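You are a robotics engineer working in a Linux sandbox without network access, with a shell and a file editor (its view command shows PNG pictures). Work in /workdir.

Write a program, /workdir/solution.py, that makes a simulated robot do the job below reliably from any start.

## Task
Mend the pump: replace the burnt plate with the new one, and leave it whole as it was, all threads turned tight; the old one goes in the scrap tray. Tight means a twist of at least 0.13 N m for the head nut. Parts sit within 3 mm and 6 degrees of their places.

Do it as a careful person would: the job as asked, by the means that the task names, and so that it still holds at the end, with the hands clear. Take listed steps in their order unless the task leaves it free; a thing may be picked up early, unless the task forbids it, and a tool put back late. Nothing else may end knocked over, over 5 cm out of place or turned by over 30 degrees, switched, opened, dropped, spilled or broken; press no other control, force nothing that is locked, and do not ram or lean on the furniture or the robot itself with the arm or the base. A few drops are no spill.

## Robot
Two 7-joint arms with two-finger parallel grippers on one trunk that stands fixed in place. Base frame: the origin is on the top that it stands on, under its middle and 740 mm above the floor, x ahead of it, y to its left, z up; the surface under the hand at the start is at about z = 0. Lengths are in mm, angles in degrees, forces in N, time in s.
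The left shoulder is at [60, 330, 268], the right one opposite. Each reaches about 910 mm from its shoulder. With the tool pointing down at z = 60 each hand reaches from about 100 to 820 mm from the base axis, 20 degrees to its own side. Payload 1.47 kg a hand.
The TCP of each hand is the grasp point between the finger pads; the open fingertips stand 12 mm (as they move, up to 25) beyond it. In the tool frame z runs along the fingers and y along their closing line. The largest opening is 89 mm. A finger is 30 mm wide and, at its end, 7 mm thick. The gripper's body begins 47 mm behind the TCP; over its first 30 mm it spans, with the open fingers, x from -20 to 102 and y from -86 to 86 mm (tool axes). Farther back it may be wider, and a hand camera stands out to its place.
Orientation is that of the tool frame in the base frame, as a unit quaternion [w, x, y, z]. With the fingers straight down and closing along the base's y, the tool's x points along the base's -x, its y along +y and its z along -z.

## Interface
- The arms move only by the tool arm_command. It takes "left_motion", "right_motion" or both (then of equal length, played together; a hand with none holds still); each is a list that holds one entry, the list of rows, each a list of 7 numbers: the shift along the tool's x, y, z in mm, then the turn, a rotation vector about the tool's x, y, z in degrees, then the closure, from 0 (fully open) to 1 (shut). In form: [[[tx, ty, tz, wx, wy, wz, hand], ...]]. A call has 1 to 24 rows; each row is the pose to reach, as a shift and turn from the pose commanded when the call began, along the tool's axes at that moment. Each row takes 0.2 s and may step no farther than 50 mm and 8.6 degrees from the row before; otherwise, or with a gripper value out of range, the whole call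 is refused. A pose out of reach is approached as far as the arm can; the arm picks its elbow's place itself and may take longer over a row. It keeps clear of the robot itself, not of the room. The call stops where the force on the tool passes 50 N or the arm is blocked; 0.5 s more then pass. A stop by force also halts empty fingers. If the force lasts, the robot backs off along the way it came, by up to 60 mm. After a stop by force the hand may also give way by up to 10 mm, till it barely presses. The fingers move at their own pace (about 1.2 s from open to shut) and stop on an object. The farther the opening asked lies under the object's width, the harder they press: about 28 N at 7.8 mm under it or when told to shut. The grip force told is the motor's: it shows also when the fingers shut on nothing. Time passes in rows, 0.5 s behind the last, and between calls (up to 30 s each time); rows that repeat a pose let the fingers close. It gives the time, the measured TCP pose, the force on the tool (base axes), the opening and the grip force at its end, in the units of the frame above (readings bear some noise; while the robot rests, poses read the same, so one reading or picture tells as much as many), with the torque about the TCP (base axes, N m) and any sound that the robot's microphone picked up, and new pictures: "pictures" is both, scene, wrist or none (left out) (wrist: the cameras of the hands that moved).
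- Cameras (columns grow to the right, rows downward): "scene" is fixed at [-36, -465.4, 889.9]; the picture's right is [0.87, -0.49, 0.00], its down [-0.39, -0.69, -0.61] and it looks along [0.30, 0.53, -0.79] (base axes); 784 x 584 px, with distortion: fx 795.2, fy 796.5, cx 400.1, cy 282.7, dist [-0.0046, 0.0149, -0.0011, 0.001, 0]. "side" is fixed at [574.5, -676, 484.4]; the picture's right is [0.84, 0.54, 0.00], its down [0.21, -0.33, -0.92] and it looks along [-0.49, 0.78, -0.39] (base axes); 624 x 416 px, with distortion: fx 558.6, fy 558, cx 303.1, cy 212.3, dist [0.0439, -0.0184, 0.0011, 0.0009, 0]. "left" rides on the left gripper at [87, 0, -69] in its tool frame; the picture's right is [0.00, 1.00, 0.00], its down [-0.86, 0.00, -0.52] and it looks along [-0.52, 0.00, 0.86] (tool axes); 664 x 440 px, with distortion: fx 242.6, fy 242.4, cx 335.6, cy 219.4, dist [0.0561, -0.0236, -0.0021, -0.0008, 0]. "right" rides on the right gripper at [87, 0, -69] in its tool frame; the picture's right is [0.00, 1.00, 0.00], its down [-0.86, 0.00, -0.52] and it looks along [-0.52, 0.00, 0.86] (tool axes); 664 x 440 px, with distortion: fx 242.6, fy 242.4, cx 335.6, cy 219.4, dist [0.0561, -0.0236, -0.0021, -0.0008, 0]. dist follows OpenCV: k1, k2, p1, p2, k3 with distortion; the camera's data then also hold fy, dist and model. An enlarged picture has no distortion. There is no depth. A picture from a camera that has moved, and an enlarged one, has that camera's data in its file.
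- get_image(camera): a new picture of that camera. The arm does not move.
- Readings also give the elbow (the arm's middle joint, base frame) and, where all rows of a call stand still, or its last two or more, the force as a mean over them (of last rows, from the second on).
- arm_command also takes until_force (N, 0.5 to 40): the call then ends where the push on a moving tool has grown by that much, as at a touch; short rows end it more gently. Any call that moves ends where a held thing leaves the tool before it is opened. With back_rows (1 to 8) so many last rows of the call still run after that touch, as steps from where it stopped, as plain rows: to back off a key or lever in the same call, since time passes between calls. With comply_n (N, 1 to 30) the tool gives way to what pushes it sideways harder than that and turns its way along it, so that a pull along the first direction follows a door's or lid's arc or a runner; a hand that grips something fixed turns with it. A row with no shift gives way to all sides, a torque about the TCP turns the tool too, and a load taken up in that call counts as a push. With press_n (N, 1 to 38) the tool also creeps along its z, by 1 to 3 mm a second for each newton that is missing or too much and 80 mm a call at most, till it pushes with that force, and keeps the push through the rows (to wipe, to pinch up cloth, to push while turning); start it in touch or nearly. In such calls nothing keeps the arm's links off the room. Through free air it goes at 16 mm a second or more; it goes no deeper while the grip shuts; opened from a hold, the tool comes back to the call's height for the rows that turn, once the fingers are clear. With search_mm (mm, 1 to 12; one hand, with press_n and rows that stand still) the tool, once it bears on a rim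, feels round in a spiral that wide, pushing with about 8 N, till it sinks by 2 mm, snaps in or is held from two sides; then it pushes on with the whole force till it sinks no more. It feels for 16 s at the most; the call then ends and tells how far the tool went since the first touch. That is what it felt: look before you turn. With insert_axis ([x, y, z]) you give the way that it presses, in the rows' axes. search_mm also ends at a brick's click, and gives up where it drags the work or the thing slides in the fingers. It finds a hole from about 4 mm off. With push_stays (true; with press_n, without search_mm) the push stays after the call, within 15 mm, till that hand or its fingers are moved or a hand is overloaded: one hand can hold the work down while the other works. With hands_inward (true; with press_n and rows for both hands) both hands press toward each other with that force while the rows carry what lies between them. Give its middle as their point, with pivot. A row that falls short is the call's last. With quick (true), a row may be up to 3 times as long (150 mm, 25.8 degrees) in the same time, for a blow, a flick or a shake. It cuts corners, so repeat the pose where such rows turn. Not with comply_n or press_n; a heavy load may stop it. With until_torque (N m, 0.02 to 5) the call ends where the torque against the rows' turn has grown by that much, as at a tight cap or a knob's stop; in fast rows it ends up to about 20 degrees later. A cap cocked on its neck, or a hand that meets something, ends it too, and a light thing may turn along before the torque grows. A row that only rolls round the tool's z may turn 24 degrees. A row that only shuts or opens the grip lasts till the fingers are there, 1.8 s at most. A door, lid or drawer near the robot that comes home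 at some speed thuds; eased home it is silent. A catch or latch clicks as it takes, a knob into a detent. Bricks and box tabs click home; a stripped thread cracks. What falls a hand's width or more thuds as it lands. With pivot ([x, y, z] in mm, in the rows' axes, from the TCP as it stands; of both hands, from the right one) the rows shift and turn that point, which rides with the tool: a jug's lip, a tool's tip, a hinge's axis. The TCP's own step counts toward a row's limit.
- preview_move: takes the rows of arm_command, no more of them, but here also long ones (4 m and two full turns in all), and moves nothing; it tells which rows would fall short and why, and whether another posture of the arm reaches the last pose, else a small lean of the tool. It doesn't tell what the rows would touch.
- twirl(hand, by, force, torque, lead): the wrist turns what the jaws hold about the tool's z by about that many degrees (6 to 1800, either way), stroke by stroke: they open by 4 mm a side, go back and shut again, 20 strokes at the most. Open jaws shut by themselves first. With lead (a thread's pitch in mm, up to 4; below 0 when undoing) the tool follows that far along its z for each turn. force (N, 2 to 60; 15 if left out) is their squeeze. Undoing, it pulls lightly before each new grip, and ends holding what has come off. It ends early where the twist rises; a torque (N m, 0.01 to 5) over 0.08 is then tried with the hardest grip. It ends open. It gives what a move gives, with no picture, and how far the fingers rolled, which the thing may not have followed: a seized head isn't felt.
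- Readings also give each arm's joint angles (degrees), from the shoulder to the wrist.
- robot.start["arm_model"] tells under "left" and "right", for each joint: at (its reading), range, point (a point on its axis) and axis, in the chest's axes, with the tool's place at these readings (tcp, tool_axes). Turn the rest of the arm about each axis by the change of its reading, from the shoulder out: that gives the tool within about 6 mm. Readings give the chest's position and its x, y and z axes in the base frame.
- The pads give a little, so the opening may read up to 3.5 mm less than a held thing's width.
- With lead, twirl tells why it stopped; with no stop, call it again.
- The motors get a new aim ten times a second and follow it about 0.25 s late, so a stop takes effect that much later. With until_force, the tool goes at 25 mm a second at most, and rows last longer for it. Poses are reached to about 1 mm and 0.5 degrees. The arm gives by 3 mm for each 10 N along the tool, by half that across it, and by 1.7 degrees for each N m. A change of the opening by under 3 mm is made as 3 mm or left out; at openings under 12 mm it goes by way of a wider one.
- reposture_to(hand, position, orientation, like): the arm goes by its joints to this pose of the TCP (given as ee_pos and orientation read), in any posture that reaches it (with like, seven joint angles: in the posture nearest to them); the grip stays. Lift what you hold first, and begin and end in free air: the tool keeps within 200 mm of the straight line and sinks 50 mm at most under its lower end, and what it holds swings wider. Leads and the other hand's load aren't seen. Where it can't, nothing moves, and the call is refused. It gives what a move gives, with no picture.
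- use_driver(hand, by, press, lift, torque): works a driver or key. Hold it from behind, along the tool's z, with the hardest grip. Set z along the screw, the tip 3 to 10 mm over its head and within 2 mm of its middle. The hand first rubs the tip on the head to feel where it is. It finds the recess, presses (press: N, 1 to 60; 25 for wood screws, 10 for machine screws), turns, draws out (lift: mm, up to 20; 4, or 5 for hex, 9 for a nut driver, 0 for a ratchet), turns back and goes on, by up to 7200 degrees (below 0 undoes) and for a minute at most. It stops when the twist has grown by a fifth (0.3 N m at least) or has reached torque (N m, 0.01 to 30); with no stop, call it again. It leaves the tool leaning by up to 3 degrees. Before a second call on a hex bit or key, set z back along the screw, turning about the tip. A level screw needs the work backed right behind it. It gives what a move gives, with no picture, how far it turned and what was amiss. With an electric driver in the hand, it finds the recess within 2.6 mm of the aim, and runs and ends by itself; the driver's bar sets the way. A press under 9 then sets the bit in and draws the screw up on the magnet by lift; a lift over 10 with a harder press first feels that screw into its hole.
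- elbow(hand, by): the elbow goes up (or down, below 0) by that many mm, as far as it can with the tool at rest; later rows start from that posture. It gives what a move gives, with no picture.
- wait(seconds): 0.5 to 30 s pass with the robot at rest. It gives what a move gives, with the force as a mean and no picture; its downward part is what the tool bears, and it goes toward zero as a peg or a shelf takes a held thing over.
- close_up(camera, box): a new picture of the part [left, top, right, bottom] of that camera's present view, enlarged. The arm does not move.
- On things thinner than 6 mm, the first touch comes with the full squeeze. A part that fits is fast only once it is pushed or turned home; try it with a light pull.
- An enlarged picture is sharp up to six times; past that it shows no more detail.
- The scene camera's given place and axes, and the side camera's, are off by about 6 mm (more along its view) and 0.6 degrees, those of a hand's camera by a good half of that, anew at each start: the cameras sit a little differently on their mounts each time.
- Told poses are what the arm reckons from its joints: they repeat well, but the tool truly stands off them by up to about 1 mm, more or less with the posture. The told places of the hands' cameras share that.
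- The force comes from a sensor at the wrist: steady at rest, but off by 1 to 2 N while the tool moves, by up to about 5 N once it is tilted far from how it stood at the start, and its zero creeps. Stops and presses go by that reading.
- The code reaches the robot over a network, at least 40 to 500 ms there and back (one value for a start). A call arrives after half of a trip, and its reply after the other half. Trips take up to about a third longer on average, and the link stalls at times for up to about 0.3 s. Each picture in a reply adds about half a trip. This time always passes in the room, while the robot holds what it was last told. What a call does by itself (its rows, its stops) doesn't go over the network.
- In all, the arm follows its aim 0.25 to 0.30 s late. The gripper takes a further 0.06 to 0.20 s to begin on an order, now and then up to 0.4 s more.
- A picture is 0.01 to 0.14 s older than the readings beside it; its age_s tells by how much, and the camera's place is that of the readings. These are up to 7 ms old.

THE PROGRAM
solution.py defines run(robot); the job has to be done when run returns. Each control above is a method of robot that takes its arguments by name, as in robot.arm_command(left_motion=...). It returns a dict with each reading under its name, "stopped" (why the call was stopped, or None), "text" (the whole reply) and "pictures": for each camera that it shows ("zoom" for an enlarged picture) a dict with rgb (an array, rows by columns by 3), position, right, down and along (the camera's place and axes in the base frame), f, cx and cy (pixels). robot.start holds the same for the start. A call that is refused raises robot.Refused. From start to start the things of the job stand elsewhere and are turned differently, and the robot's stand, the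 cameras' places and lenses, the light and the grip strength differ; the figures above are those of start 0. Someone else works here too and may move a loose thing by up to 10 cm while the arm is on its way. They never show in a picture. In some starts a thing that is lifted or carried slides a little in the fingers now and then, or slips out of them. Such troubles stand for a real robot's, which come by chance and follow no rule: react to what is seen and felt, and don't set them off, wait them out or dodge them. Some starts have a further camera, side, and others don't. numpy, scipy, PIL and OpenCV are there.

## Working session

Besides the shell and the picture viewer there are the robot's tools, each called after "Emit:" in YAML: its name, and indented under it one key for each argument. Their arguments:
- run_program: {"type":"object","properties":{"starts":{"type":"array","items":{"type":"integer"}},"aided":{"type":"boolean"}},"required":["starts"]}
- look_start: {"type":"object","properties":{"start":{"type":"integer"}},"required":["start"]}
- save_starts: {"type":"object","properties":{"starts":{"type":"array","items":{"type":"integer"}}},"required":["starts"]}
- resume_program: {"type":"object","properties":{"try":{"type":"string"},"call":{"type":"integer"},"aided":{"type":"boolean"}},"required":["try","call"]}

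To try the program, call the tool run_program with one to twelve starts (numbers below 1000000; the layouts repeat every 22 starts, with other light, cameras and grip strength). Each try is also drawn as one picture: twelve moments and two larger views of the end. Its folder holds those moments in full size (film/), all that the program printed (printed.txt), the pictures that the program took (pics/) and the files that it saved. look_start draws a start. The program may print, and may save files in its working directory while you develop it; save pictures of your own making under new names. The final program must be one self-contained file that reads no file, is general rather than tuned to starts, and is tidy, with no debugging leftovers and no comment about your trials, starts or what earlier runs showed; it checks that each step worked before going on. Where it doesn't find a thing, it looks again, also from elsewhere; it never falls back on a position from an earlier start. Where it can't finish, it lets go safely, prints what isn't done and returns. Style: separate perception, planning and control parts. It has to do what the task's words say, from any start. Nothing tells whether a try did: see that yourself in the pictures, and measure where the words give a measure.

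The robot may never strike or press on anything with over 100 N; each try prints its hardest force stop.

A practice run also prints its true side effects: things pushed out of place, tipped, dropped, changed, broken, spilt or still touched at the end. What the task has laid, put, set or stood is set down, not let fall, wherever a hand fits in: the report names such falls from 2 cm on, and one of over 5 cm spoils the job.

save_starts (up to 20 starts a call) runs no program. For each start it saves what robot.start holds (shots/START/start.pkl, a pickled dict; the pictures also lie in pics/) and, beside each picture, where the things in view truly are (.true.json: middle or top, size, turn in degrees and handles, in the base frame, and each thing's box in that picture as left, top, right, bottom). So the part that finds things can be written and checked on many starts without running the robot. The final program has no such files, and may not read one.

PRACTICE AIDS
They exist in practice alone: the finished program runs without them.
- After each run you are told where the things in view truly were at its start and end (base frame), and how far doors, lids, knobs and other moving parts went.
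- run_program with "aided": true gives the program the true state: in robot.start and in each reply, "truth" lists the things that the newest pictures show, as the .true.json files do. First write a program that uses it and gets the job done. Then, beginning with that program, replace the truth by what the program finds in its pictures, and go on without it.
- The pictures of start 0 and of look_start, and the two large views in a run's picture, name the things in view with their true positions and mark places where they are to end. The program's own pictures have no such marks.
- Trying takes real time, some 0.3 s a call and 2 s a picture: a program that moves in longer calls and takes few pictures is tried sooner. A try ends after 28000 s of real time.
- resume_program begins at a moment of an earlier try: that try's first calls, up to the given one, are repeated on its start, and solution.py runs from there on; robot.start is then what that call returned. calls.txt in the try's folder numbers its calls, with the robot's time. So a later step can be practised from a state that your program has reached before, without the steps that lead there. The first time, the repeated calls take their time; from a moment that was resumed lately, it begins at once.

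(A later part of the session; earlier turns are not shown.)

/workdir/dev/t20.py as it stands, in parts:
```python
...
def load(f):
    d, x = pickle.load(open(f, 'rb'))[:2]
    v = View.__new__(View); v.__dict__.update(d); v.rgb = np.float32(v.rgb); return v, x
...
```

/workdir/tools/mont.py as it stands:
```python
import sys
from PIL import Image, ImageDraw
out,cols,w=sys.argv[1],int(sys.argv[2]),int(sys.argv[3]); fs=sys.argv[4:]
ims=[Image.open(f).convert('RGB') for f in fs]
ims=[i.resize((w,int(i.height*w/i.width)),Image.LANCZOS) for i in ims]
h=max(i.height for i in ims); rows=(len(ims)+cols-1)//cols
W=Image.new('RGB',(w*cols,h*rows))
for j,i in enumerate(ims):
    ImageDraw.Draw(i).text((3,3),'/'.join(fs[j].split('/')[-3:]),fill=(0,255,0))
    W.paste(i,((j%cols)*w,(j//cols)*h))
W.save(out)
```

View /workdir/view/m.png

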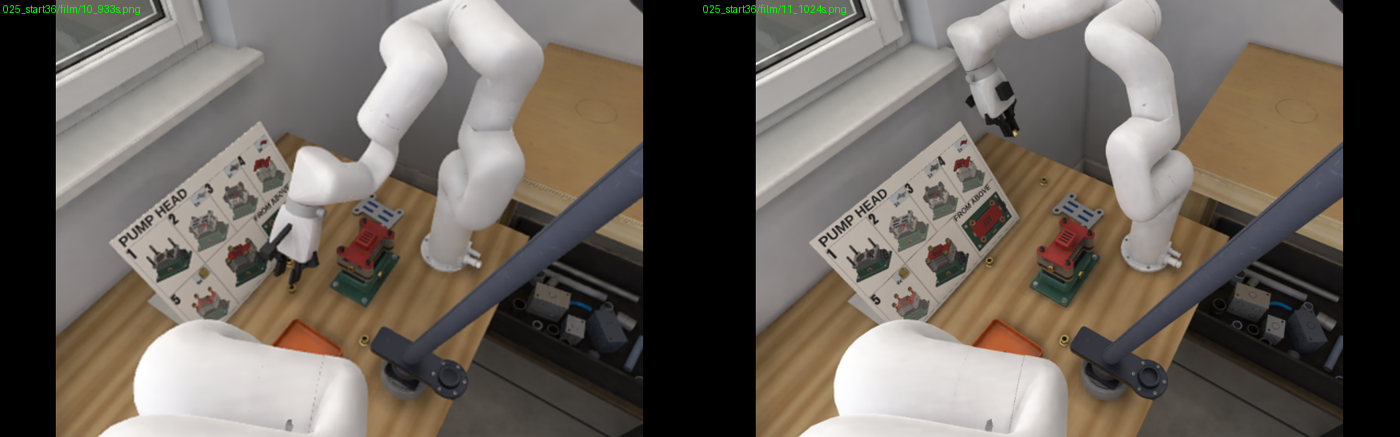

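```bash
cd /workdir; ls shots | tr '\n' ' '; python3 - <<'E'
import json,glob,collections
r=collections.defaultdict(list)
for d in sorted(glob.glob('shots/*')):
    seen={}
    for f in glob.glob(d+'/pics/*.true.json')+glob.glob(d+'/*.true.json'):
        t=json.load(open(f))
        t=t if isinstance(t,list) else t.get('things',t)
        for x in t: seen[x['name']]=x
    for k,x in seen.items(): r[k].append(x.get('centre') or x.get('top'))
import numpy as np
for k,v in r.items():
    v=np.array([a for a in v if a is not None]); 
    if len(v): print(k,len(v),v.min(0),v.max(0))
E
python3 tools/mont.py view/m.png 5 390 $(for s in 0 1 2 3 4 5 6 7 8 9 10 11 12 13 14 15 16 17 18 19; do ls shots/$s/pics/*scene.png | head -1; done)
```

```text
0 1 10 11 12 13 14 15 16 17 18 19 2 20 21 22 23 24 25 26 27 28 29 3 30 31 32 33 34 35 36 37 38 39 4 5 6 7 8 9 new plate 40 [  79. -682.    5.] [372. -72.   5.]
finned cylinder head 40 [ 200. -470.  106.] [250. -70. 106.]
red air shroud 40 [ 200. -470.  133.] [250. -70. 133.]
head nut 40 [ 233. -517.  133.] [ 283. -117.  133.]
burnt plate 40 [ 200. -470.   85.] [250. -70.  85.]
scrap 40 [  83. -203.    4.] [299. 283.   4.]
pump leaflet 35 [ 468. -260.  133.] [590.  98. 133.]
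red-handled valve 12 [265.  39.  38.] [316. 289.  38.]
push-in gauge 12 [217.  39.  32.] [267. 289.  32.]
push-in coupler 9 [272. 143.  40.] [322. 293.  40.]
white flow valve 9 [211.  93.  35.] [261. 293.  35.]
bronze silencer 9 [162.  39.  36.] [212. 239.  36.]
black end cap 4 [162.  93.  23.] [212. 143.  23.]
scrap tray 17 [129.  45.  11.] [299. 245.  11.]
```

View /workdir/view/m.png

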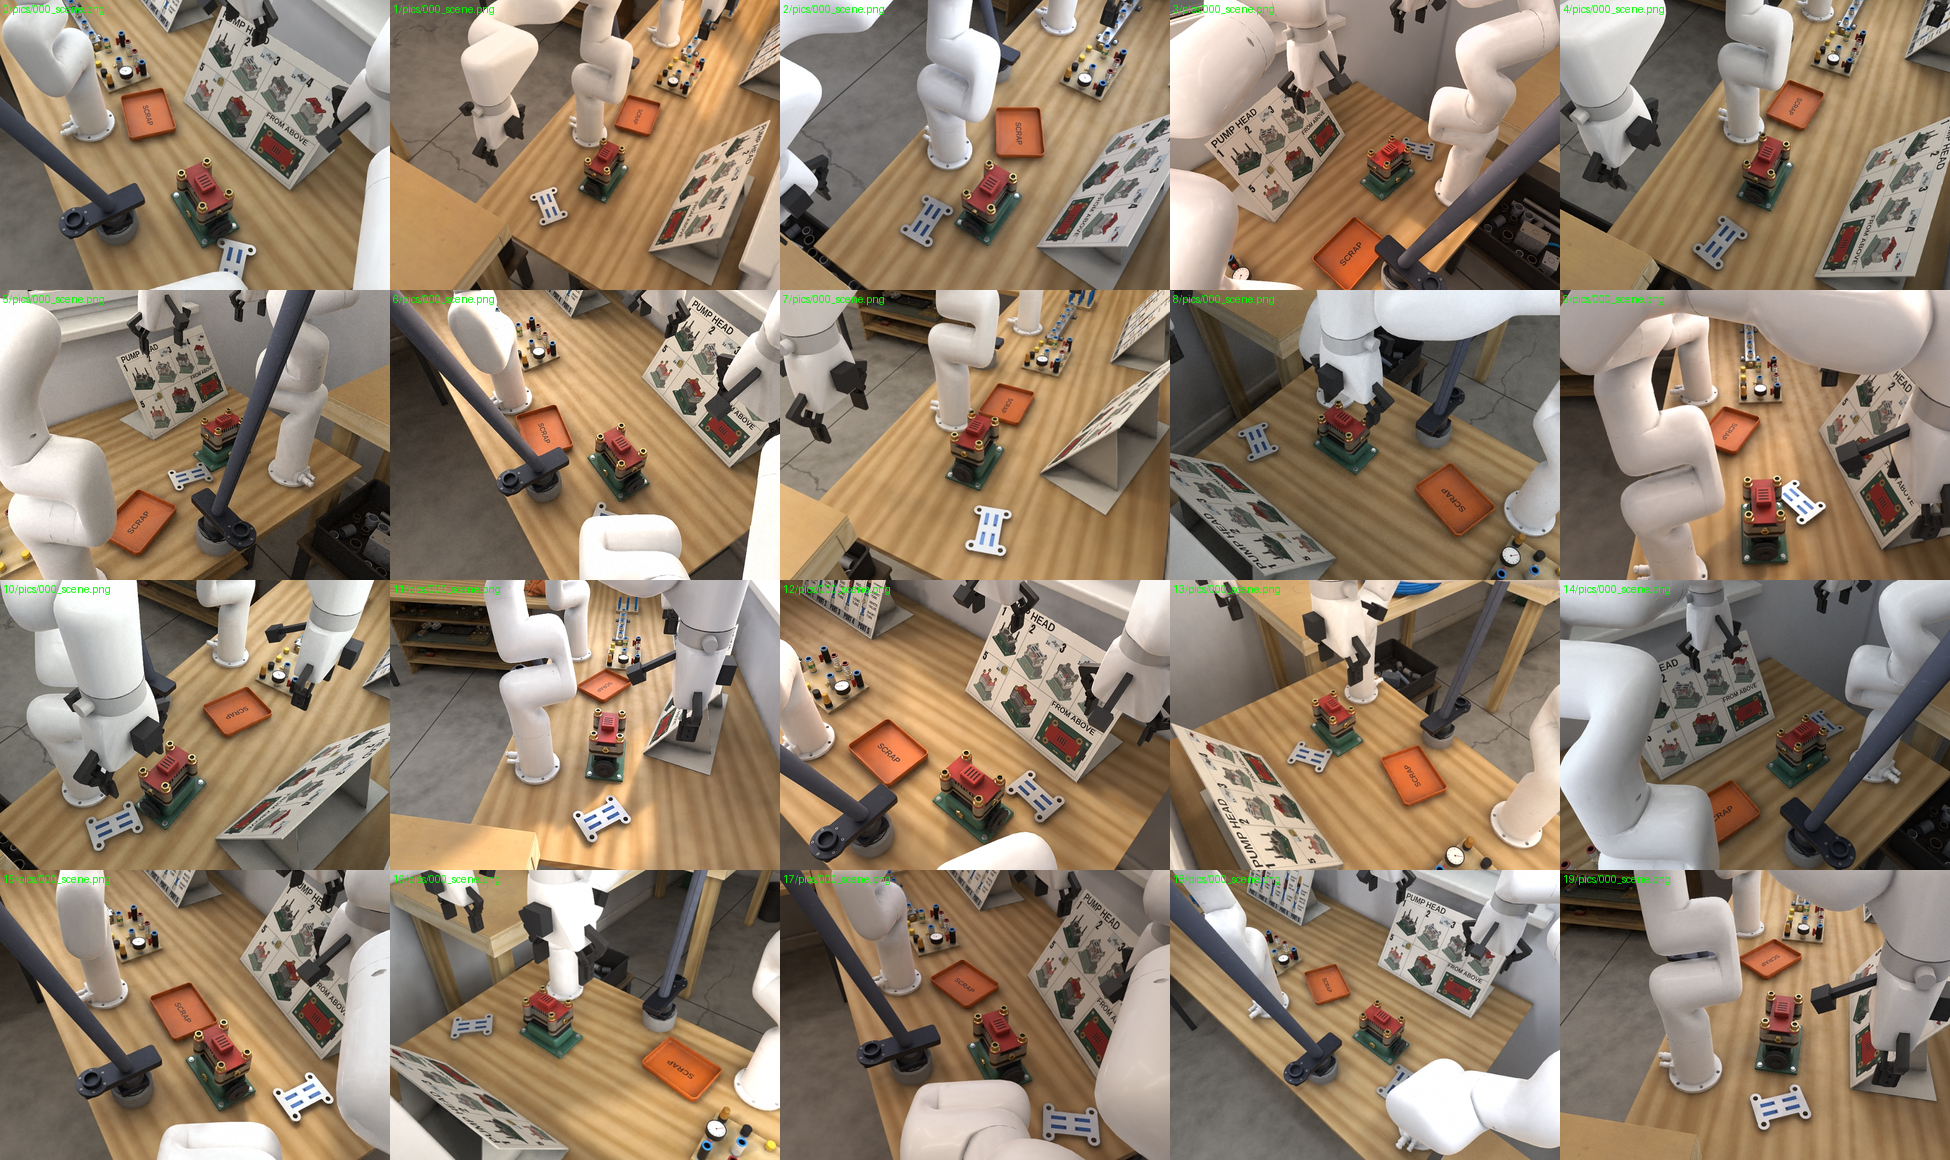

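```bash
cd /workdir; python3 - <<'E'
import json,glob
for s in range(22):
    seen={}
    for f in glob.glob(f'shots/{s}/pics/*.true.json')+glob.glob(f'shots/{s+22}/pics/*.true.json'):
        t=json.load(open(f)); t=t if isinstance(t,list) else t.get('things',t)
        for x in t: seen[x['name']]=x
    print(s,[ (k[:6],seen[k].get('centre') or seen[k].get('top')) for k in ('pump leaflet','burnt plate','new plate') if k in seen])
E
python3 tools/mont.py view/m.png 2 784 shots/36/pics/000_scene.png shots/3/pics/000_scene.png; cat shots/36/pics/000_scene.json
```

```text
0 [('pump l', [468.0, 98.0, 133.0]), ('burnt ', [200.0, -70.0, 85.0]), ('new pl', [184.0, -221.0, 5.0])]
1 [('burnt ', [200.0, -470.0, 85.0]), ('new pl', [104.0, -653.0, 5.0])]
2 [('pump l', [508.0, -234.0, 133.0]), ('burnt ', [250.0, -420.0, 85.0]), ('new pl', [138.0, -533.0, 5.0])]
3 [('pump l', [525.0, -23.0, 133.0]), ('burnt ', [250.0, -220.0, 85.0]), ('new pl', [264.0, -391.0, 5.0])]
4 [('burnt ', [200.0, -470.0, 85.0]), ('new pl', [173.0, -682.0, 5.0])]
5 [('pump l', [585.0, -260.0, 133.0]), ('burnt ', [250.0, -220.0, 85.0]), ('new pl', [218.0, -72.0, 5.0])]
6 [('pump l', [573.0, -24.0, 133.0]), ('burnt ', [200.0, -70.0, 85.0]), ('new pl', [101.0, -196.0, 5.0])]
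7 [('pump l', [521.0, -257.0, 133.0]), ('burnt ', [200.0, -470.0, 85.0]), ('new pl', [321.0, -645.0, 5.0])]
8 [('pump l', [553.0, -190.0, 133.0]), ('burnt ', [200.0, -170.0, 85.0]), ('new pl', [344.0, -382.0, 5.0])]
9 [('pump l', [572.0, -57.0, 133.0]), ('burnt ', [250.0, -220.0, 85.0]), ('new pl', [342.0, -138.0, 5.0])]
10 [('pump l', [546.0, -66.0, 133.0]), ('burnt ', [250.0, -220.0, 85.0]), ('new pl', [197.0, -367.0, 5.0])]
11 [('pump l', [507.0, -66.0, 133.0]), ('burnt ', [250.0, -270.0, 85.0]), ('new pl', [258.0, -471.0, 5.0])]
12 [('pump l', [538.0, -69.0, 133.0]), ('burnt ', [200.0, -120.0, 85.0]), ('new pl', [318.0, -211.0, 5.0])]
13 [('pump l', [573.0, -77.0, 133.0]), ('burnt ', [250.0, -220.0, 85.0]), ('new pl', [368.0, -191.0, 5.0])]
14 [('pump l', [491.0, -39.0, 133.0]), ('burnt ', [200.0, -170.0, 85.0]), ('new pl', [269.0, -348.0, 5.0])]
15 [('pump l', [559.0, 41.0, 133.0]), ('burnt ', [200.0, -70.0, 85.0]), ('new pl', [338.0, -218.0, 5.0])]
16 [('pump l', [590.0, -156.0, 133.0]), ('burnt ', [250.0, -220.0, 85.0]), ('new pl', [372.0, -429.0, 5.0])]
17 [('pump l', [504.0, -22.0, 133.0]), ('burnt ', [200.0, -70.0, 85.0]), ('new pl', [270.0, -287.0, 5.0])]
18 [('pump l', [571.0, -38.0, 133.0]), ('burnt ', [200.0, -70.0, 85.0]), ('new pl', [113.0, -213.0, 5.0])]
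19 [('pump l', [524.0, -110.0, 133.0]), ('burnt ', [250.0, -220.0, 85.0]), ('new pl', [272.0, -396.0, 5.0])]
20 [('pump l', [545.0, -81.0, 133.0]), ('burnt ', [250.0, -220.0, 85.0]), ('new pl', [270.0, -376.0, 5.0])]
21 [('pump l', [528.0, -222.0, 133.0]), ('burnt ', [200.0, -220.0, 85.0]), ('new pl', [79.0, -189.0, 5.0])]
{"position": [-91.6, 323.5, 901.9], "right": [-0.8527, -0.5224, 0.0], "down": [-0.4019, 0.656, -0.6388], "along": [0.3337, -0.5447, -0.7694], "f": 580.2, "cx": 400.1, "cy": 282.7, "fy": 581.3, "dist": [-0.0046, 0.0149, -0.0011, 0.001, 0], "model": "radial", "age_s": 0.099}
```

View /workdir/view/m.png

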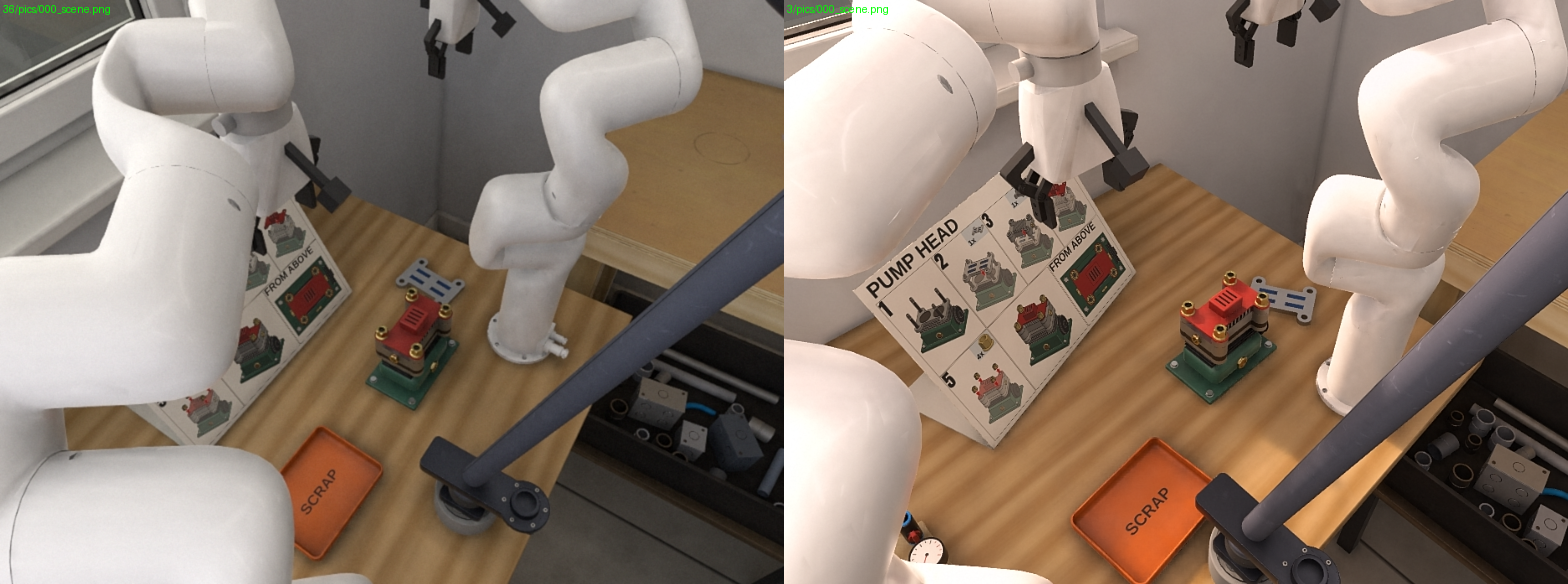

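```bash
cd /workdir; python3 - <<'E'
import json,numpy as np
def ray(s,u,v):
    c=json.load(open(f'shots/{s}/pics/000_scene.json'))
    d=np.array(c['right'])*(u-c['cx'])/c['f']+np.array(c['down'])*(v-c['cy'])/c['fy']+np.array(c['along'])
    return np.array(c['position']),d
def hit(s,u,v,ax,val):
    p,d=ray(s,u,v); return (p+d*(val-p[ax])/d[ax]).round()
print('36 floor corner',hit(36,438,228,2,-740),'table corner near',hit(36,612,308,2,0),'far',hit(36,345,192,2,0))
print('3 table far corner',hit(3,1160-784,165,2,0))
for x in (700,750,800): print('3 corner line',x,hit(3,1245-784,100,0,x), '36',hit(36,443,100,0,x))
for z in (200,250,300,350): print('sill corner',z,hit(3,1138-784,36,2,z),'sill edge 36',hit(36,5,250,2,z),hit(36,95,205,2,z))
E
```

```text
36 floor corner [  639. -1159.  -740.] table corner near [ -86. -476.   -0.] far [ 551. -481.    0.]
3 table far corner [ 746. -528.    0.]
3 corner line 700 [ 700. -763.   94.] 36 [  700. -1251.  -232.]
3 corner line 750 [ 750. -822.   53.] 36 [  750. -1350.  -304.]
3 corner line 800 [ 800. -882.   11.] 36 [  800. -1450.  -375.]
sill corner 200 [ 956. -658.  200.] sill edge 36 [805. 107. 200.] [766. -44. 200.]
sill corner 250 [ 866. -582.  250.] sill edge 36 [741. 123. 250.] [705. -17. 250.]
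sill corner 300 [ 775. -507.  300.] sill edge 36 [677. 138. 300.] [644.   9. 300.]
sill corner 350 [ 685. -431.  350.] sill edge 36 [613. 154. 350.] [583.  35. 350.]
```

```bash
cd /workdir; python3 dev/v.py 025_start36 96 210 210 | grep -v "^<<" | grep -E "match|>>|!!|DROP|heard|STOP" | head -60
```

```text
97 arm r t209 3 [-50 27.4 -18.7 0 0 0 0.6] p [273.3,-61.8,219.4] hd -177.2 F [-1.4,-0.3,-0.5] Tz 0.0 w 39.6 ez 562 ['heard: thud']
DROPPED [(144,104,8,180)]
>> find_again first nut
 # 104 match exp [95.88 -24.84 0 83.29 0.] 0.5 UPTURNED_NUT [99.24 -25.05 0 83.29 0.] TRUE [97.0,-26.0,8.0] 116.0 180
>> drag first nut
>> drag first nut
 # 108 match exp [99.24 -25.05 0 83.29 0.] 0.45 UPTURNED_NUT [98.04 -25.93 0 83.29 0.] TRUE [97.0,-26.0,8.0] 116.0 180
112 arm r t239 6 [4.4 -0.4 7.3 -0.1 0 0 0.9] {uf: 4.0} p [96.8,-26.8,44.3] hd 23.3 F [-1.6,0.1,0.5] Tz 0.06 w 9.2 ez 554 ["STOP 6: touch's line,as far along as the tool got"]
 # 116 match exp [94.04 153.27 0 83.29 0.] 0.53 UPTURNED_NUT [94.18 152.95 0 83.29 0.] TRUE [93.0,153.0,8.0] 116.0 180
 # 120 match exp [94.18 152.95 0 83.29 0.] 0.43 UPTURNED_NUT [93.84 152.99 0 83.29 0.] TRUE [93.0,153.0,8.0] 116.0 180
>> tip_over first nut
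135 arm r t285 10 [7.2 0.3 12.8 -0.3 -0.2 0.2 0.9] {uf: 4.0} p [424.1,-400.0,29.7] hd -0.0 F [-1.6,-0.5,0.5] Tz -0.02 w 19.2 ez 513 ["STOP 10: touch's line,as far along as the tool got"]
>> find_again first nut
 # 141 match exp [408.49 -396.02 0 -10.73 0.] 0.53 LYING_NUT [409.54 -395.9 0 9.27 0.] TRUE [408.0,-396.0,10.0] 12.0 98
 # 145 match exp [409.54 -395.9 0 9.27 0.] 0.5 LYING_NUT [408.38 -395.38 0 9.27 0.] TRUE [408.0,-396.0,10.0] 12.0 98
>> tip_over first nut
158 arm r t323 10 [7.4 -0.8 11.6 -0.3 -0.3 -0.2 0.9] {uf: 4.0} p [423.8,-400.1,29.3] hd 0.2 F [-1.4,-0.1,0.3] Tz 0.01 w 20.8 ez 509 ["STOP 9: touch's line,as far along as the tool got"]
>> find_again first nut
 # 164 match exp [391.9 -398.62 0 -11.68 0.] 0.56 LYING_NUT [393.16 -399.25 0 -1.68 0.] TRUE [392.0,-399.0,10.0] -1.0 98
 # 168 match exp [393.16 -399.25 0 -1.68 0.] 0.52 LYING_NUT [392.47 -398.88 0 -1.68 0.] TRUE [392.0,-399.0,10.0] -1.0 98
>> tip_over first nut
181 arm r t358 10 [7.6 0.3 12. 0.3 -0.1 0.1 0.9] {uf: 4.0} p [423.6,-400.2,29.5] hd -0.2 F [-1.4,0.2,0.1] Tz 0.03 w 20.8 ez 510 ["STOP 8: touch's line,as far along as the tool got"]
>> find_again first nut
 # 187 match exp [392.71 -402.58 0 -12.31 0.] 0.48 LYING_NUT [394.38 -402.92 0 -2.31 0.] TRUE [393.0,-403.0,10.0] 91.0 90
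 # 191 match exp [394.38 -402.92 0 -2.31 0.] 0.44 LYING_NUT [393.34 -402.52 0 -2.31 0.] TRUE [393.0,-403.0,10.0] 91.0 90
>> tip_over first nut
204 arm r t394 10 [7.4 0 12.1 -0.2 0 -0.3 0.9] {uf: 4.0} p [424.1,-400.1,29.5] hd -0.3 F [-1.8,0.5,0.4] Tz 0.04 w 19.2 ez 513 ["STOP 9: touch's line,as far along as the tool got"]
>> find_again first nut
 # 210 match exp [414.53 -396.45 0 -10.62 0.] 0.66 NUT [412.44 -396.71 0 -10.62 0.] TRUE [411.0,-397.0,8.0] 175.0 0
>> unscrew second nut
```

```bash
cd /workdir; for s in 28 29; do echo == $s; grep -E "match|>> (find_again|tip_over|set_down|drag)|!! SETBACK in carry|DROP|heard" runs/025_start$s/log.txt | sed -E 's/ +/ /g' | cut -c1-170 | head -75; done
```

```text
== 28
98 arm r t219 3 [-33.4 48.3 -12.2 0. -0. -0. 0.6] p [222.1, 91.3, 219.2] hd -169.2 F [0.4, 0.6, 0.6] T [-0.1, 0.02, 0.02] w 40.5 J [78,7,-18,110,18,77,-136] ez 553 ['hear
DROPPED [(119, 36, 9, 97)]
>> find_again first nut
 # 103 match exp [165.21 48.62 0. 74.47 0. ] 0.45 LYING_NUT [166.56 50.41 0. -15.53 0. ] TRUE [165.0, 49.0, 9.0] 76.0 97
>> drag first nut
 # 107 match exp [166.56 50.41 0. -15.53 0. ] 0.44 LYING_NUT [165.94 49.5 0. -15.53 0. ] TRUE [165.0, 49.0, 9.0] 76.0 97
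>> tip_over first nut
>> find_again first nut
 # 126 match exp [266.43 93.77 0. 64.03 0. ] 0.66 NUT [265.7 92.65 0. 64.03 0. ] TRUE [265.0, 93.0, 8.0] 172.0 0
178 arm r t392 3 [-45.3 -35.8 16.4 -0. 0. -0. 0.6] p [311.2, -196.5, 218.9] hd 171.4 F [0.2, -1.4, -0.4] T [0.2, 0.01, 0.06] w 40.5 J [54,-53,-14,162,-32,61,-114] ez 485 
DROPPED [(-230, -224, 9, 97), (164, -64, 8, 0)]
>> find_again second nut
 # 185 match exp [ 422.83 -302.21 0. 4.38 0. ] 0.49 LYING_NUT [ 423.46 -301.3 0. 44.38 0. ] TRUE [423.0, -301.0, 9.0] 130.0 97
 # 189 match exp [ 423.46 -301.3 0. 44.38 0. ] 0.48 LYING_NUT [ 423.46 -300.8 0. 44.38 0. ] TRUE [423.0, -301.0, 9.0] 130.0 97
>> tip_over second nut
>> find_again second nut
 # 208 match exp [ 263.31 -252.88 0. 20.77 0. ] 0.67 NUT [ 263.21 -253.66 0. 20.77 0. ] TRUE [263.0, -254.0, 8.0] 143.0 0
260 arm r t562 3 [-46.2 34.4 16.6 0. 0. 0. 0.6] p [287.0, 16.3, 219.5] hd -179.3 F [0.0, -1.3, -0.6] T [0.21, -0.02, 0.07] w 40.5 J [40,-18,23,139,-14,49,-109] ez 562 ['h
DROPPED []
>> find_again third nut
 # 265 match exp [413.39 23.31 0. 44.99 0. ] 0.76 UPTURNED_NUT [412.37 24.37 0. 44.99 0. ] TRUE [265.0, 93.0, 8.0] 172.0 0
>> drag third nut
 # 269 match exp [412.37 24.37 0. 44.99 0. ] 0.76 UPTURNED_NUT [411.88 25.37 0. 44.99 0. ] TRUE [265.0, 93.0, 8.0] 172.0 0
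>> tip_over third nut
>> find_again third nut
 # 288 match exp [365.78 -60.75 0. 41.37 0. ] 0.47 LYING_NUT [366.09 -60.06 0. 101.37 0. ] TRUE [365.0, -60.0, 10.0] -83.0 98
 # 292 match exp [366.09 -60.06 0. 101.37 0. ] 0.44 LYING_NUT [365.33 -59.85 0. 101.37 0. ] TRUE [365.0, -60.0, 10.0] -83.0 98
>> tip_over third nut
>> find_again third nut
 # 311 match exp [368.69 -80.65 0. 38.93 0. ] 0.5 LYING_NUT [369.26 -79.72 0. 88.93 0. ] TRUE [369.0, -80.0, 10.0] -94.0 98
 # 315 match exp [369.26 -79.72 0. 88.93 0. ] 0.47 LYING_NUT [368.93 -79.01 0. 88.93 0. ] TRUE [369.0, -80.0, 10.0] -94.0 98
>> tip_over third nut
>> find_again third nut
 # 334 match exp [367.95 -78.57 0. 39.23 0. ] 0.47 LYING_NUT [368.21 -78.35 0. 79.23 0. ] TRUE [368.0, -78.0, 10.0] -96.0 98
 # 338 match exp [368.21 -78.35 0. 79.23 0. ] 0.16 LYING_NUT [379.35 -79.76 0. -10.77 0. ] TRUE [384.0, -18.0, 10.0] -94.0 98
>> find_again third nut
 # 342 match exp [383.47 -17.39 0. 44.02 0. ] 0.44 LYING_NUT [384.69 -17.37 0. 84.02 0. ] TRUE [384.0, -18.0, 10.0] -94.0 98
 # 346 match exp [384.69 -17.37 0. 84.02 0. ] 0.44 LYING_NUT [383.99 -17.29 0. 84.02 0. ] TRUE [384.0, -18.0, 10.0] -94.0 98
>> tip_over third nut
>> find_again third nut
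 # 365 match exp [371.28 -79.31 0. 38.85 0. ] 0.51 LYING_NUT [371.58 -78.6 0. 88.85 0. ] TRUE [371.0, -79.0, 10.0] -89.0 98
 # 369 match exp [371.58 -78.6 0. 88.85 0. ] 0.49 LYING_NUT [371.23 -78.59 0. 88.85 0. ] TRUE [371.0, -79.0, 10.0] -89.0 98
>> tip_over third nut
>> find_again third nut
 # 388 match exp [370.17 -78.51 0. 39.04 0. ] 0.49 LYING_NUT [371.18 -78.12 0. 89.04 0. ] TRUE [371.0, -78.0, 10.0] -86.0 98
 # 392 match exp [371.18 -78.12 0. 89.04 0. ] 0.46 LYING_NUT [370.83 -78.12 0. 89.04 0. ] TRUE [371.0, -78.0, 10.0] -86.0 98
>> tip_over third nut
>> find_again third nut
 # 411 match exp [368.42 -78.59 0. 39.19 0. ] 0.51 LYING_NUT [368.5 -77.61 0. 89.19 0. ] TRUE [368.0, -78.0, 10.0] -92.0 98
 # 415 match exp [368.5 -77.61 0. 89.19 0. ] 0.48 LYING_NUT [368.51 -77.26 0. 89.19 0. ] TRUE [368.0, -78.0, 10.0] -92.0 98
>> tip_over third nut
>> find_again third nut
 # 434 match exp [368.52 -77.93 0. 39.25 0. ] 0.5 LYING_NUT [369.1 -77.01 0. 89.25 0. ] TRUE [369.0, -77.0, 10.0] -93.0 98
 # 438 match exp [369.1 -77.01 0. 89.25 0. ] 0.48 LYING_NUT [369.11 -76.66 0. 89.25 0. ] TRUE [369.0, -77.0, 10.0] -93.0 98
>> tip_over third nut
>> find_again third nut
 # 457 match exp [372.16 -77.96 0. 38.92 0. ] 0.41 LYING_NUT [375.02 -76.07 0. 88.92 0. ] TRUE [374.0, -77.0, 10.0] 1.0 90
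 # 461 match exp [375.02 -76.07 0. 88.92 0. ] 0.41 LYING_NUT [374.31 -76.4 0. 88.92 0. ] TRUE [374.0, -77.0, 10.0] 1.0 90
>> tip_over third nut
>> find_again third nut
 # 480 match exp [370.24 -52.83 0. 41.78 0. ] 0.65 NUT [368.92 -53.87 0. 41.78 0. ] TRUE [368.0, -53.0, 8.0] 68.0 0
532 arm r t1076 3 [-46.9 -33.2 -17.3 -0. -0. 0. 0.6] p [267.5, -174.8, 218.8] hd -176.2 F [0.0, 0.5, 1.0] T [-0.09, -0.04, 0.03] w 40.5 J [72,-33,-37,142,-7,82,-140] ez 5
DROPPED []
>> find_again fourth nut
 # 539 match exp [ 455.43 -243.45 0. 12.35 0. ] 0.6 UPTURNED_NUT [ 452.14 -241.61 0. 12.35 0. ] TRUE [263.0, -254.0, 8.0] 143.0 0
>> drag fourth nut
>> drag fourth nut
 # 544 match exp [ 452.14 -241.61 0. 12.35 0. ] 0.3 LYING_NUT [ 453.93 -244.42 0. 72.35 0. ] TRUE [263.0, -254.0, 8.0] 143.0 0
>> find_again fourth nut
 # 548 match exp [ 451.01 -241.75 0. 12.72 0. ] 0.8 UPTURNED_NUT [ 452.6 -241.04 0. 12.72 0. ] TRUE [263.0, -254.0, 8.0] 143.0 0
>> drag fourth nut
>> drag fourth nut
 # 552 match exp [ 452.6 -241.04 0. 12.72 0. ] 0.76 UPTURNED_NUT [ 452.25 -241.06 0. 12.72 0. ] TRUE [263.0, -254.0, 8.0] 143.0 0
 # 560 match exp [ 407.35 -238.36 0. 12.72 0. ] 0.72 UPTURNED_NUT [ 405.25 -238.16 0. 12.72 0. ] TRUE [410.0, -239.0, 8.0] 115.0 180
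 # 564 match exp [ 405.25 -238.16 0. 12.72 0. ] 0.49 UPTURNED_NUT [ 405.59 -238.09 0. 12.72 0. ] TRUE [410.0, -239.0, 8.0] 115.0 180
== 29
127 arm r t304 3 [ 56.6 -18.3 7.7 0. 0. 0. 0.6] p [239.8, -368.6, 221.1] hd 18.9 F [-0.5, 0.2, -0.4] T [-0.02, -0.08, 0.0] w 39.6 J [-21,-73,2,167,7,81,-40] ez 403 ['hear
DROPPED [(153, -135, 10, 98)]
>> find_again first nut
 # 132 match exp [ 335.51 -315.03 0. 3.11 0. ] 0.51 LYING_NUT [ 335.7 -317.63 0. 93.11 0. ] TRUE [336.0, -318.0, 10.0] -88.0 98
>> drag first nut
>> drag first nut
 # 136 match exp [ 335.7 -317.63 0. 93.11 0. ] 0.5 LYING_NUT [ 335.42 -317.42 0. 93.11 0. ] TRUE [336.0, -318.0, 10.0] -88.0 98
 # 144 match exp [ 324.72 -269.52 0. 93.11 0. ] 0.47 LYING_NUT [ 326.84 -273.12 0. 93.11 0. ] TRUE [327.0, -273.0, 10.0] -91.0 98
 # 148 match exp [ 326.84 -273.12 0. 93.11 0. ] 0.46 LYING_NUT [ 326.14 -273.16 0. 93.11 0. ] TRUE [327.0, -273.0, 10.0] -91.0 98
>> tip_over first nut
>> find_again first nut
 # 167 match exp [ 355.9 -123.34 0. 34.93 0. ] 0.52 LYING_NUT [ 357.62 -123.41 0. 54.93 0. ] TRUE [357.0, -123.0, 10.0] -128.0 98
 # 171 match exp [ 357.62 -123.41 0. 54.93 0. ] 0.48 LYING_NUT [ 356.65 -123.58 0. 54.93 0. ] TRUE [357.0, -123.0, 10.0] -128.0 98
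>> tip_over first nut
>> find_again first nut
 # 190 match exp [ 353.59 -126.82 0. 34.69 0. ] 0.52 LYING_NUT [ 354.99 -125.83 0. 44.69 0. ] TRUE [354.0, -126.0, 10.0] -137.0 98
 # 194 match exp [ 354.99 -125.83 0. 44.69 0. ] 0.48 LYING_NUT [ 354.25 -125.58 0. 44.69 0. ] TRUE [354.0, -126.0, 10.0] -137.0 98
>> tip_over first nut
>> find_again first nut
 # 213 match exp [ 355.58 -124.76 0. 34.78 0. ] 0.52 LYING_NUT [ 356.7 -123.97 0. 54.78 0. ] TRUE [356.0, -123.0, 10.0] -124.0 98
 # 217 match exp [ 356.7 -123.97 0. 54.78 0. ] 0.48 LYING_NUT [ 355.68 -122.38 0. 54.78 0. ] TRUE [356.0, -123.0, 10.0] -124.0 98
>> tip_over first nut
>> find_again first nut
 # 236 match exp [ 354.47 -125.18 0. 34.82 0. ] 0.5 LYING_NUT [ 355.31 -124.59 0. 24.82 0. ] TRUE [355.0, -124.0, 10.0] -152.0 98
 # 240 match exp [ 355.31 -124.59 0. 24.82 0. ] 0.49 LYING_NUT [ 354.24 -123.93 0. 24.82 0. ] TRUE [355.0, -124.0, 10.0] -152.0 98
>> tip_over first nut
>> find_again first nut
 # 259 match exp [ 353.1 -121.93 0. 35.37 0. ] 0.41 LYING_NUT [ 354.7 -121.24 0. 55.37 0. ] TRUE [354.0, -121.0, 10.0] 142.0 90
 # 263 match exp [ 354.7 -121.24 0. 55.37 0. ] 0.37 LYING_NUT [ 353.52 -121.7 0. 55.37 0. ] TRUE [354.0, -121.0, 10.0] 142.0 90
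>> tip_over first nut
>> find_again first nut
 # 282 match exp [ 366.76 -106.01 0. 36.14 0. ] 0.67 NUT [ 365.9 -108.29 0. 36.14 0. ] TRUE [365.0, -108.0, 8.0] 83.0 0
DROPPED [(-101, -56, 8, 180), (363, -163, 8, 0)]
>> find_again second nut
 # 343 match exp [ 254.76 -567.59 0. -50.66 0. ] 0.68 UPTURNED_NUT [ 254.24 -570.15 0. -50.66 0. ] TRUE [255.0, -571.0, 8.0] -93.0 180
>> drag second nut
>> drag second nut
 # 347 match exp [ 254.24 -570.15 0. -50.66 0. ] 0.74 UPTURNED_NUT [ 253.89 -570.15 0. -50.66 0. ] TRUE [255.0, -571.0, 8.0] -93.0 180
 # 355 match exp [ 348.89 -515.75 0. -50.66 0. ] 0.75 UPTURNED_NUT [ 348.52 -516.49 0. -50.66 0. ] TRUE [349.0, -517.0, 8.0] -93.0 180
 # 359 match exp [ 348.52 -516.49 0. -50.66 0. ] 0.41 UPTURNED_NUT [ 349.38 -515.32 0. -50.66 0. ] TRUE [349.0, -517.0, 8.0] -93.0 180
>> tip_over second nut
>> find_again second nut
 # 378 match exp [ 312.27 -489.85 0. -32.36 0. ] 0.58 LYING_NUT [ 313.66 -490.79 0. -22.36 0. ] TRUE [314.0, -491.0, 9.0] -107.0 95
>> drag second nut
>> drag second nut
 # 382 match exp [ 313.66 -490.79 0. -22.36 0. ] 0.56 LYING_NUT [ 314.17 -490.63 0. -22.36 0. ] TRUE [314.0, -491.0, 9.0] -107.0 95
 # 390 match exp [ 360.77 -503.13 0. -22.36 0. ] 0.5 LYING_NUT [ 356.56 -501.31 0. -22.36 0. ] TRUE [356.0, -501.0, 9.0] -108.0 93
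 # 394 match exp [ 356.56 -501.31 0. -22.36 0. ] 0.54 LYING_NUT [ 355.84 -500.26 0. -22.36 0. ] TRUE [356.0, -501.0, 9.0] -108.0 93
>> tip_over second nut
>> find_again second nut
 # 413 match exp [ 315.33 -494.09 0. -32.73 0. ] 0.67 NUT [ 313.58 -492.49 0. -32.73 0. ] TRUE [314.0, -493.0, 8.0] -112.0 0
465 arm r t885 3 [41.5 43.4 -0.1 0. 0. -0. 0.6] p [282.4, -371.7, 219.0] hd 91.9 F [-0.9, 0.3, 0.9] T [-0.04, -0.13, -0.01] w 39.6 J [-8,-52,-2,159,-2,74,-101] ez 490 ['h
DROPPED [(-23, -114, 8, 0), (127, -169, 9, 97), (363, -163, 8, 0)]
>> find_again third nut
 # 470 match exp [ 369.26 -344.08 0. -2.61 0. ] 0.46 LYING_NUT [ 369.19 -344.43 0. 127.39 0. ] TRUE [370.0, -344.0, 9.0] -141.0 97
>> drag third nut
 # 476 match exp [ 369.19 -344.43 0. 127.39 0. ] 0.46 LYING_NUT [ 368.66 -343.72 0. 127.39 0. ] TRUE [370.0, -344.0, 9.0] -141.0 97
>> set_down third nut
 # 495 match exp [ 379.84 -529.65 0. -30. 0. ] 0.54 LYING_NUT [ 380.81 -529.83 0. -30. 0. ] TRUE [380.0, -530.0, 9.0] 60.0 93
 # 499 match exp [ 380.81 -529.83 0. -30. 0. ] 0.54 LYING_NUT [ 379.77 -528.82 0. -30. 0. ] TRUE [380.0, -530.0, 9.0] 60.0 93
>> tip_over third nut
!! SETBACK in carry it did not come to rest at the right height
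>> tip_over third nut
>> find_again third nut
 # 528 match exp [155.74 151.75 0. 78.76 0. ] 0.42 NUT [155.99 150.72 0. 78.76 0. ] TRUE [320.0, -10.0, 8.0] 142.0 0
582 arm r t1101 3 [-44.5 36.8 -16.4 0. 0. 0. 0.6] p [182.3, -621.7, 219.6] hd 60.3 F [-1.7, 0.7, -0.5] T [-0.08, -0.26, -0.1] w 39.6 J [-35,-23,-38,136,2,76,-130] ez 554 
DROPPED [(-127, 20, 9, 97), (-23, -114, 8, 0), (363, -163, 8, 0), (460, -117, 8, 0)]
>> find_again fourth nut
 # 589 match exp [ 178.16 -595.08 0. -65.98 0. ] 0.48 LYING_NUT [ 177.84 -595.23 0. 134.02 0. ] TRUE [179.0, -597.0, 9.0] -135.0 97
>> drag fourth nut
>> drag fourth nut
 # 593 match exp [ 177.84 -595.23 0. 134.02 0. ] 0.49 LYING_NUT [ 177.92 -596.44 0. 134.02 0. ] TRUE [179.0, -597.0, 9.0] -135.0 97
 # 601 match exp [ 132.72 -610.64 0. 134.02 0. ] 0.49 LYING_NUT [ 131.48 -607.43 0. 134.02 0. ] TRUE [133.0, -609.0, 9.0] -136.0 97
>> drag fourth nut
>> drag fourth nut
```

```bash
cd /workdir; f() { awk -v k=$2 '/^DROPPED/{n++} n==k' runs/025_start$1/log.txt | grep -E "match|>> (find_again|tip_over|set_down)|!! SETBACK in (carry|go |find_again)|DROP|heard|<< (grasp|drag)" | sed -E 's/ +/ /g; s/array//g' | cut -c1-150 | head -$3; }; echo == 24; f 24 3 22; echo == 30; f 30 2 30; cat runs/025_start23/printed.txt | uniq -c | head -30
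```

```text
== 24
DROPPED [(-173, -63, 8, 0), (-133, -164, 8, 0), (167, 11, 9, 95)]
>> find_again third nut
 # 389 match exp [ 236.99 -253.78 0. 23.3 0. ] 0.54 LYING_NUT [ 236.68 -250.29 0. 113.3 0. ] TRUE [238.0, -253.0, 9.0] 29.0 95
<< grasp inf None
<< drag 40.3
 # 394 match exp [ 236.68 -250.29 0. 113.3 0. ] 0.19 LYING_NUT [ 242.75 -266.07 0. 23.3 0. ] TRUE [238.0, -253.0, 9.0] 29.0 95
>> find_again third nut
 # 398 match exp [ 237.42 -253.29 0. 23.38 0. ] 0.56 LYING_NUT [ 241.39 -252.24 0. -66.62 0. ] TRUE [238.0, -253.0, 9.0] 29.0 95
<< grasp 42.5 ('right', ([ 10. , -0. , 27.12, 180. , 180. ]))
<< drag 37.2
 # 402 match exp [ 241.39 -252.24 0. -66.62 0. ] 0.21 LYING_NUT [ 240.46 -263.63 0. 103.38 0. ] TRUE [238.0, -253.0, 9.0] 29.0 95
>> find_again third nut
 # 406 match exp [ 238.32 -253.04 0. 23.34 0. ] 0.56 LYING_NUT [ 237.13 -249.36 0. 113.34 0. ] TRUE [238.0, -253.0, 9.0] 29.0 95
<< grasp inf None
<< drag 40.1
 # 410 match exp [ 237.13 -249.36 0. 113.34 0. ] 0.18 LYING_NUT [ 242.48 -265.4 0. 23.34 0. ] TRUE [238.0, -253.0, 9.0] 29.0 95
>> find_again third nut
 # 414 match exp [ 238.6 -253.94 0. 23.07 0. ] 0.55 LYING_NUT [ 238.01 -249.98 0. 113.07 0. ] TRUE [238.0, -253.0, 9.0] 29.0 95
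<< grasp inf None
<< drag 40.1
 # 418 match exp [ 238.01 -249.98 0. 113.07 0. ] 0.18 LYING_NUT [ 245.95 -264.29 0. 123.07 0. ] TRUE [238.0, -253.0, 9.0] 29.0 95
>> find_again third nut
== 30
DROPPED [(-12, -64, 9, 97), (272, -65, 8, 0)]
>> find_again second nut
 # 221 match exp [ 262.03 -180.9 0. 36.43 0. ] 0.45 LYING_NUT [ 263.78 -181.29 0. -103.57 0. ] TRUE [264.0, -182.0, 9.0] -12.0 97
<< grasp 42.5 ('right', ([ 0. , 7.66, 30.72, 90. , 160. ]))
<< drag 38.3
 # 225 match exp [ 263.78 -181.29 0. -103.57 0. ] 0.55 LYING_NUT [ 263.78 -181.29 0. -103.57 0. ] TRUE [264.0, -182.0, 9.0] -12.0 97
!! SETBACK in carry the hand met something on its way down
<< grasp 44.3 ('right', ([ 0. , 7.66, 30.72, 90. , 160. ]))
<< drag 43.0
 # 233 match exp [ 263.78 -181.29 0. -103.57 0. ] 0.5 LYING_NUT [ 263.55 -181.72 0. -103.57 0. ] TRUE [264.0, -182.0, 9.0] -12.0 97
!! SETBACK in carry the arm fell short of a pose
<< grasp 44.3 ('right', ([ 0. , 7.66, 30.72, 90. , 160. ]))
<< drag 41.4
 # 243 match exp [ 263.55 -181.72 0. -103.57 0. ] 0.49 LYING_NUT [ 264.03 -181.8 0. -103.57 0. ] TRUE [264.0, -182.0, 9.0] -12.0 97
!! SETBACK in carry the hand met something on its way down
<< grasp 45.5 ('left', ([ 0. , 7.66, 30.72, 90. , 160. ]))
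<< drag 44.9
 # 251 match exp [ 264.03 -181.8 0. -103.57 0. ] 0.51 LYING_NUT [ 263.7 -181.89 0. -103.57 0. ] TRUE [264.0, -182.0, 9.0] -12.0 97
!! SETBACK in carry the arm fell short of a pose
<< grasp 45.5 ('left', ([ 0. , 7.66, 30.72, 90. , 160. ]))
<< drag 44.9
 # 261 match exp [ 263.7 -181.89 0. -103.57 0. ] 0.5 LYING_NUT [ 263.37 -181.99 0. -103.57 0. ] TRUE [264.0, -182.0, 9.0] -12.0 97
!! SETBACK in carry the arm fell short of a pose
<< grasp 45.5 ('left', ([ 0. , 7.66, 30.72, 90. , 160. ]))
<< drag 44.9
 # 271 match exp [ 263.37 -181.99 0. -103.57 0. ] 0.5 LYING_NUT [ 263.7 -181.9 0. -103.57 0. ] TRUE [264.0, -182.0, 9.0] -12.0 97
!! SETBACK in carry the arm fell short of a pose
<< grasp 45.5 ('left', ([ 0. , 7.66, 30.72, 90. , 160. ]))
<< drag 44.9
 # 281 match exp [ 263.7 -181.9 0. -103.57 0. ] 0.49 LYING_NUT [ 263.7 -181.9 0. -103.57 0. ] TRUE [264.0, -182.0, 9.0] -12.0 97
      1 dropped 73 [(60, -158, 8, 0)]
      1 Looking for the first nut.
      1   -> [(60, -158, 8, 0)] 4 calls
      1 dropped 63 [(-65, -74, 8, 180), (60, -158, 8, 0)]
      5 Looking for the second nut.
     15 While bringing the second nut aside: no hand can get at it.
      1 FAILED 1 it did not work after several tries [(-165, -100, 10, 90), (60, -158, 8, 0)]
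      1 dropped 88 [(-165, -100, 10, 90), (-51, -208, 9, 97), (60, -158, 8, 0)]
      1 Looking for the third nut.
      3 While bringing the third nut aside: the arm fell short of a pose.
      1 Looking for the third nut.
      2 While bringing the third nut aside: the arm fell short of a pose.
      1 Looking for the third nut.
      2 While bringing the third nut aside: it did not come to rest at the right height.
      2 Looking for the third nut.
      1 While bringing the third nut aside: the arm was stopped on its way.
      3 Looking for the third nut.
      1   -> [(-165, -99, 10, 90), (60, -158, 8, 0), (165, -118, 8, 0)] 216 calls
      1 dropped 103 [(-165, -99, 10, 90), (-123, 9, 9, 97), (60, -158, 8, 0), (165, -118, 8, 0)]
      1 Looking for the fourth nut.
      1 While bringing the fourth nut aside: the arm fell short of a pose.
      2 Looking for the fourth nut.
      1   -> [(-227, -113, 8, 0), (-147, -1, 10, 98), (60, -158, 8, 0), (165, -118, 8, 0)] 46 calls
```

```bash
cd /workdir; python3 dev/v.py 025_start23 s | grep -v "no hand" | head -30; python3 dev/v.py 025_start40 s | grep -v "no hand" | head -24
```

```text
128 >> find_again first nut
185 >> find_again second nut
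228 >> find_again second nut
251 >> find_again second nut
274 >> find_again second nut
297 >> find_again second nut
355 >> find_again third nut
369 !! SETBACK in drag the arm fell short of a pose
382 !! SETBACK in drag the arm fell short of a pose
390 >> find_again third nut
409 !! SETBACK in drag the arm fell short of a pose
415 >> find_again third nut
439 !! SETBACK in tip_over it did not come to rest at the right height
445  -0.2 41.8 0.1 -0.1 0.2 0.9] {uf: 8.0} p [273.4,-652.4,85.8] hd -29.9 F [0.1,-1.1,-1.5] Tz -0.08 w 8.0 ez 530 ['STOP 1: the held thing left the tool']
446 !! SETBACK in tip_over it did not come to rest at the right height
446 >> find_again third nut
481 >> find_again third nut
509 0 [-10.5 -31.2 -5.4 -0.3 -60.3 -9. 0.9] p [321.6,-297.1,85.5] hd 59.8 F [-2.0,0.2,-2.0] Tz 0.14 w 7.5 ez 564 ['STOP 10: the held thing left the tool']
509 !! SETBACK in tip_over the arm was stopped on its way
509 >> find_again third nut
544 >> find_again third nut
567 >> find_again third nut
624 >> find_again fourth nut
637 !! SETBACK in drag the arm fell short of a pose
642 >> find_again fourth nut
666 >> find_again fourth nut
99 >> find_again first nut
158 >> find_again second nut
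173  Tz -0.02 w 10.1 ez 562 ['head pan,tilt: [1.8,68.8]','STOP 15: the force on the tool passed its limit at 53 N (the readings are from after the stop)']
175 >> find_again second nut
190 0 0 0 0.9] p [332.9,-269.5,54.9] hd -39.2 F [1.2,-1.1,-0.4] Tz -0.01 w 5.6 ez 559 ['head pan,tilt: [1.8,68.8]','STOP 1: the held thing left the tool']
211 >> find_again second nut
224 !! SETBACK in drag the arm fell short of a pose
229 >> find_again second nut
287 >> find_again third nut
324 >> find_again third nut
347 >> find_again third nut
404 >> find_again fourth nut
```

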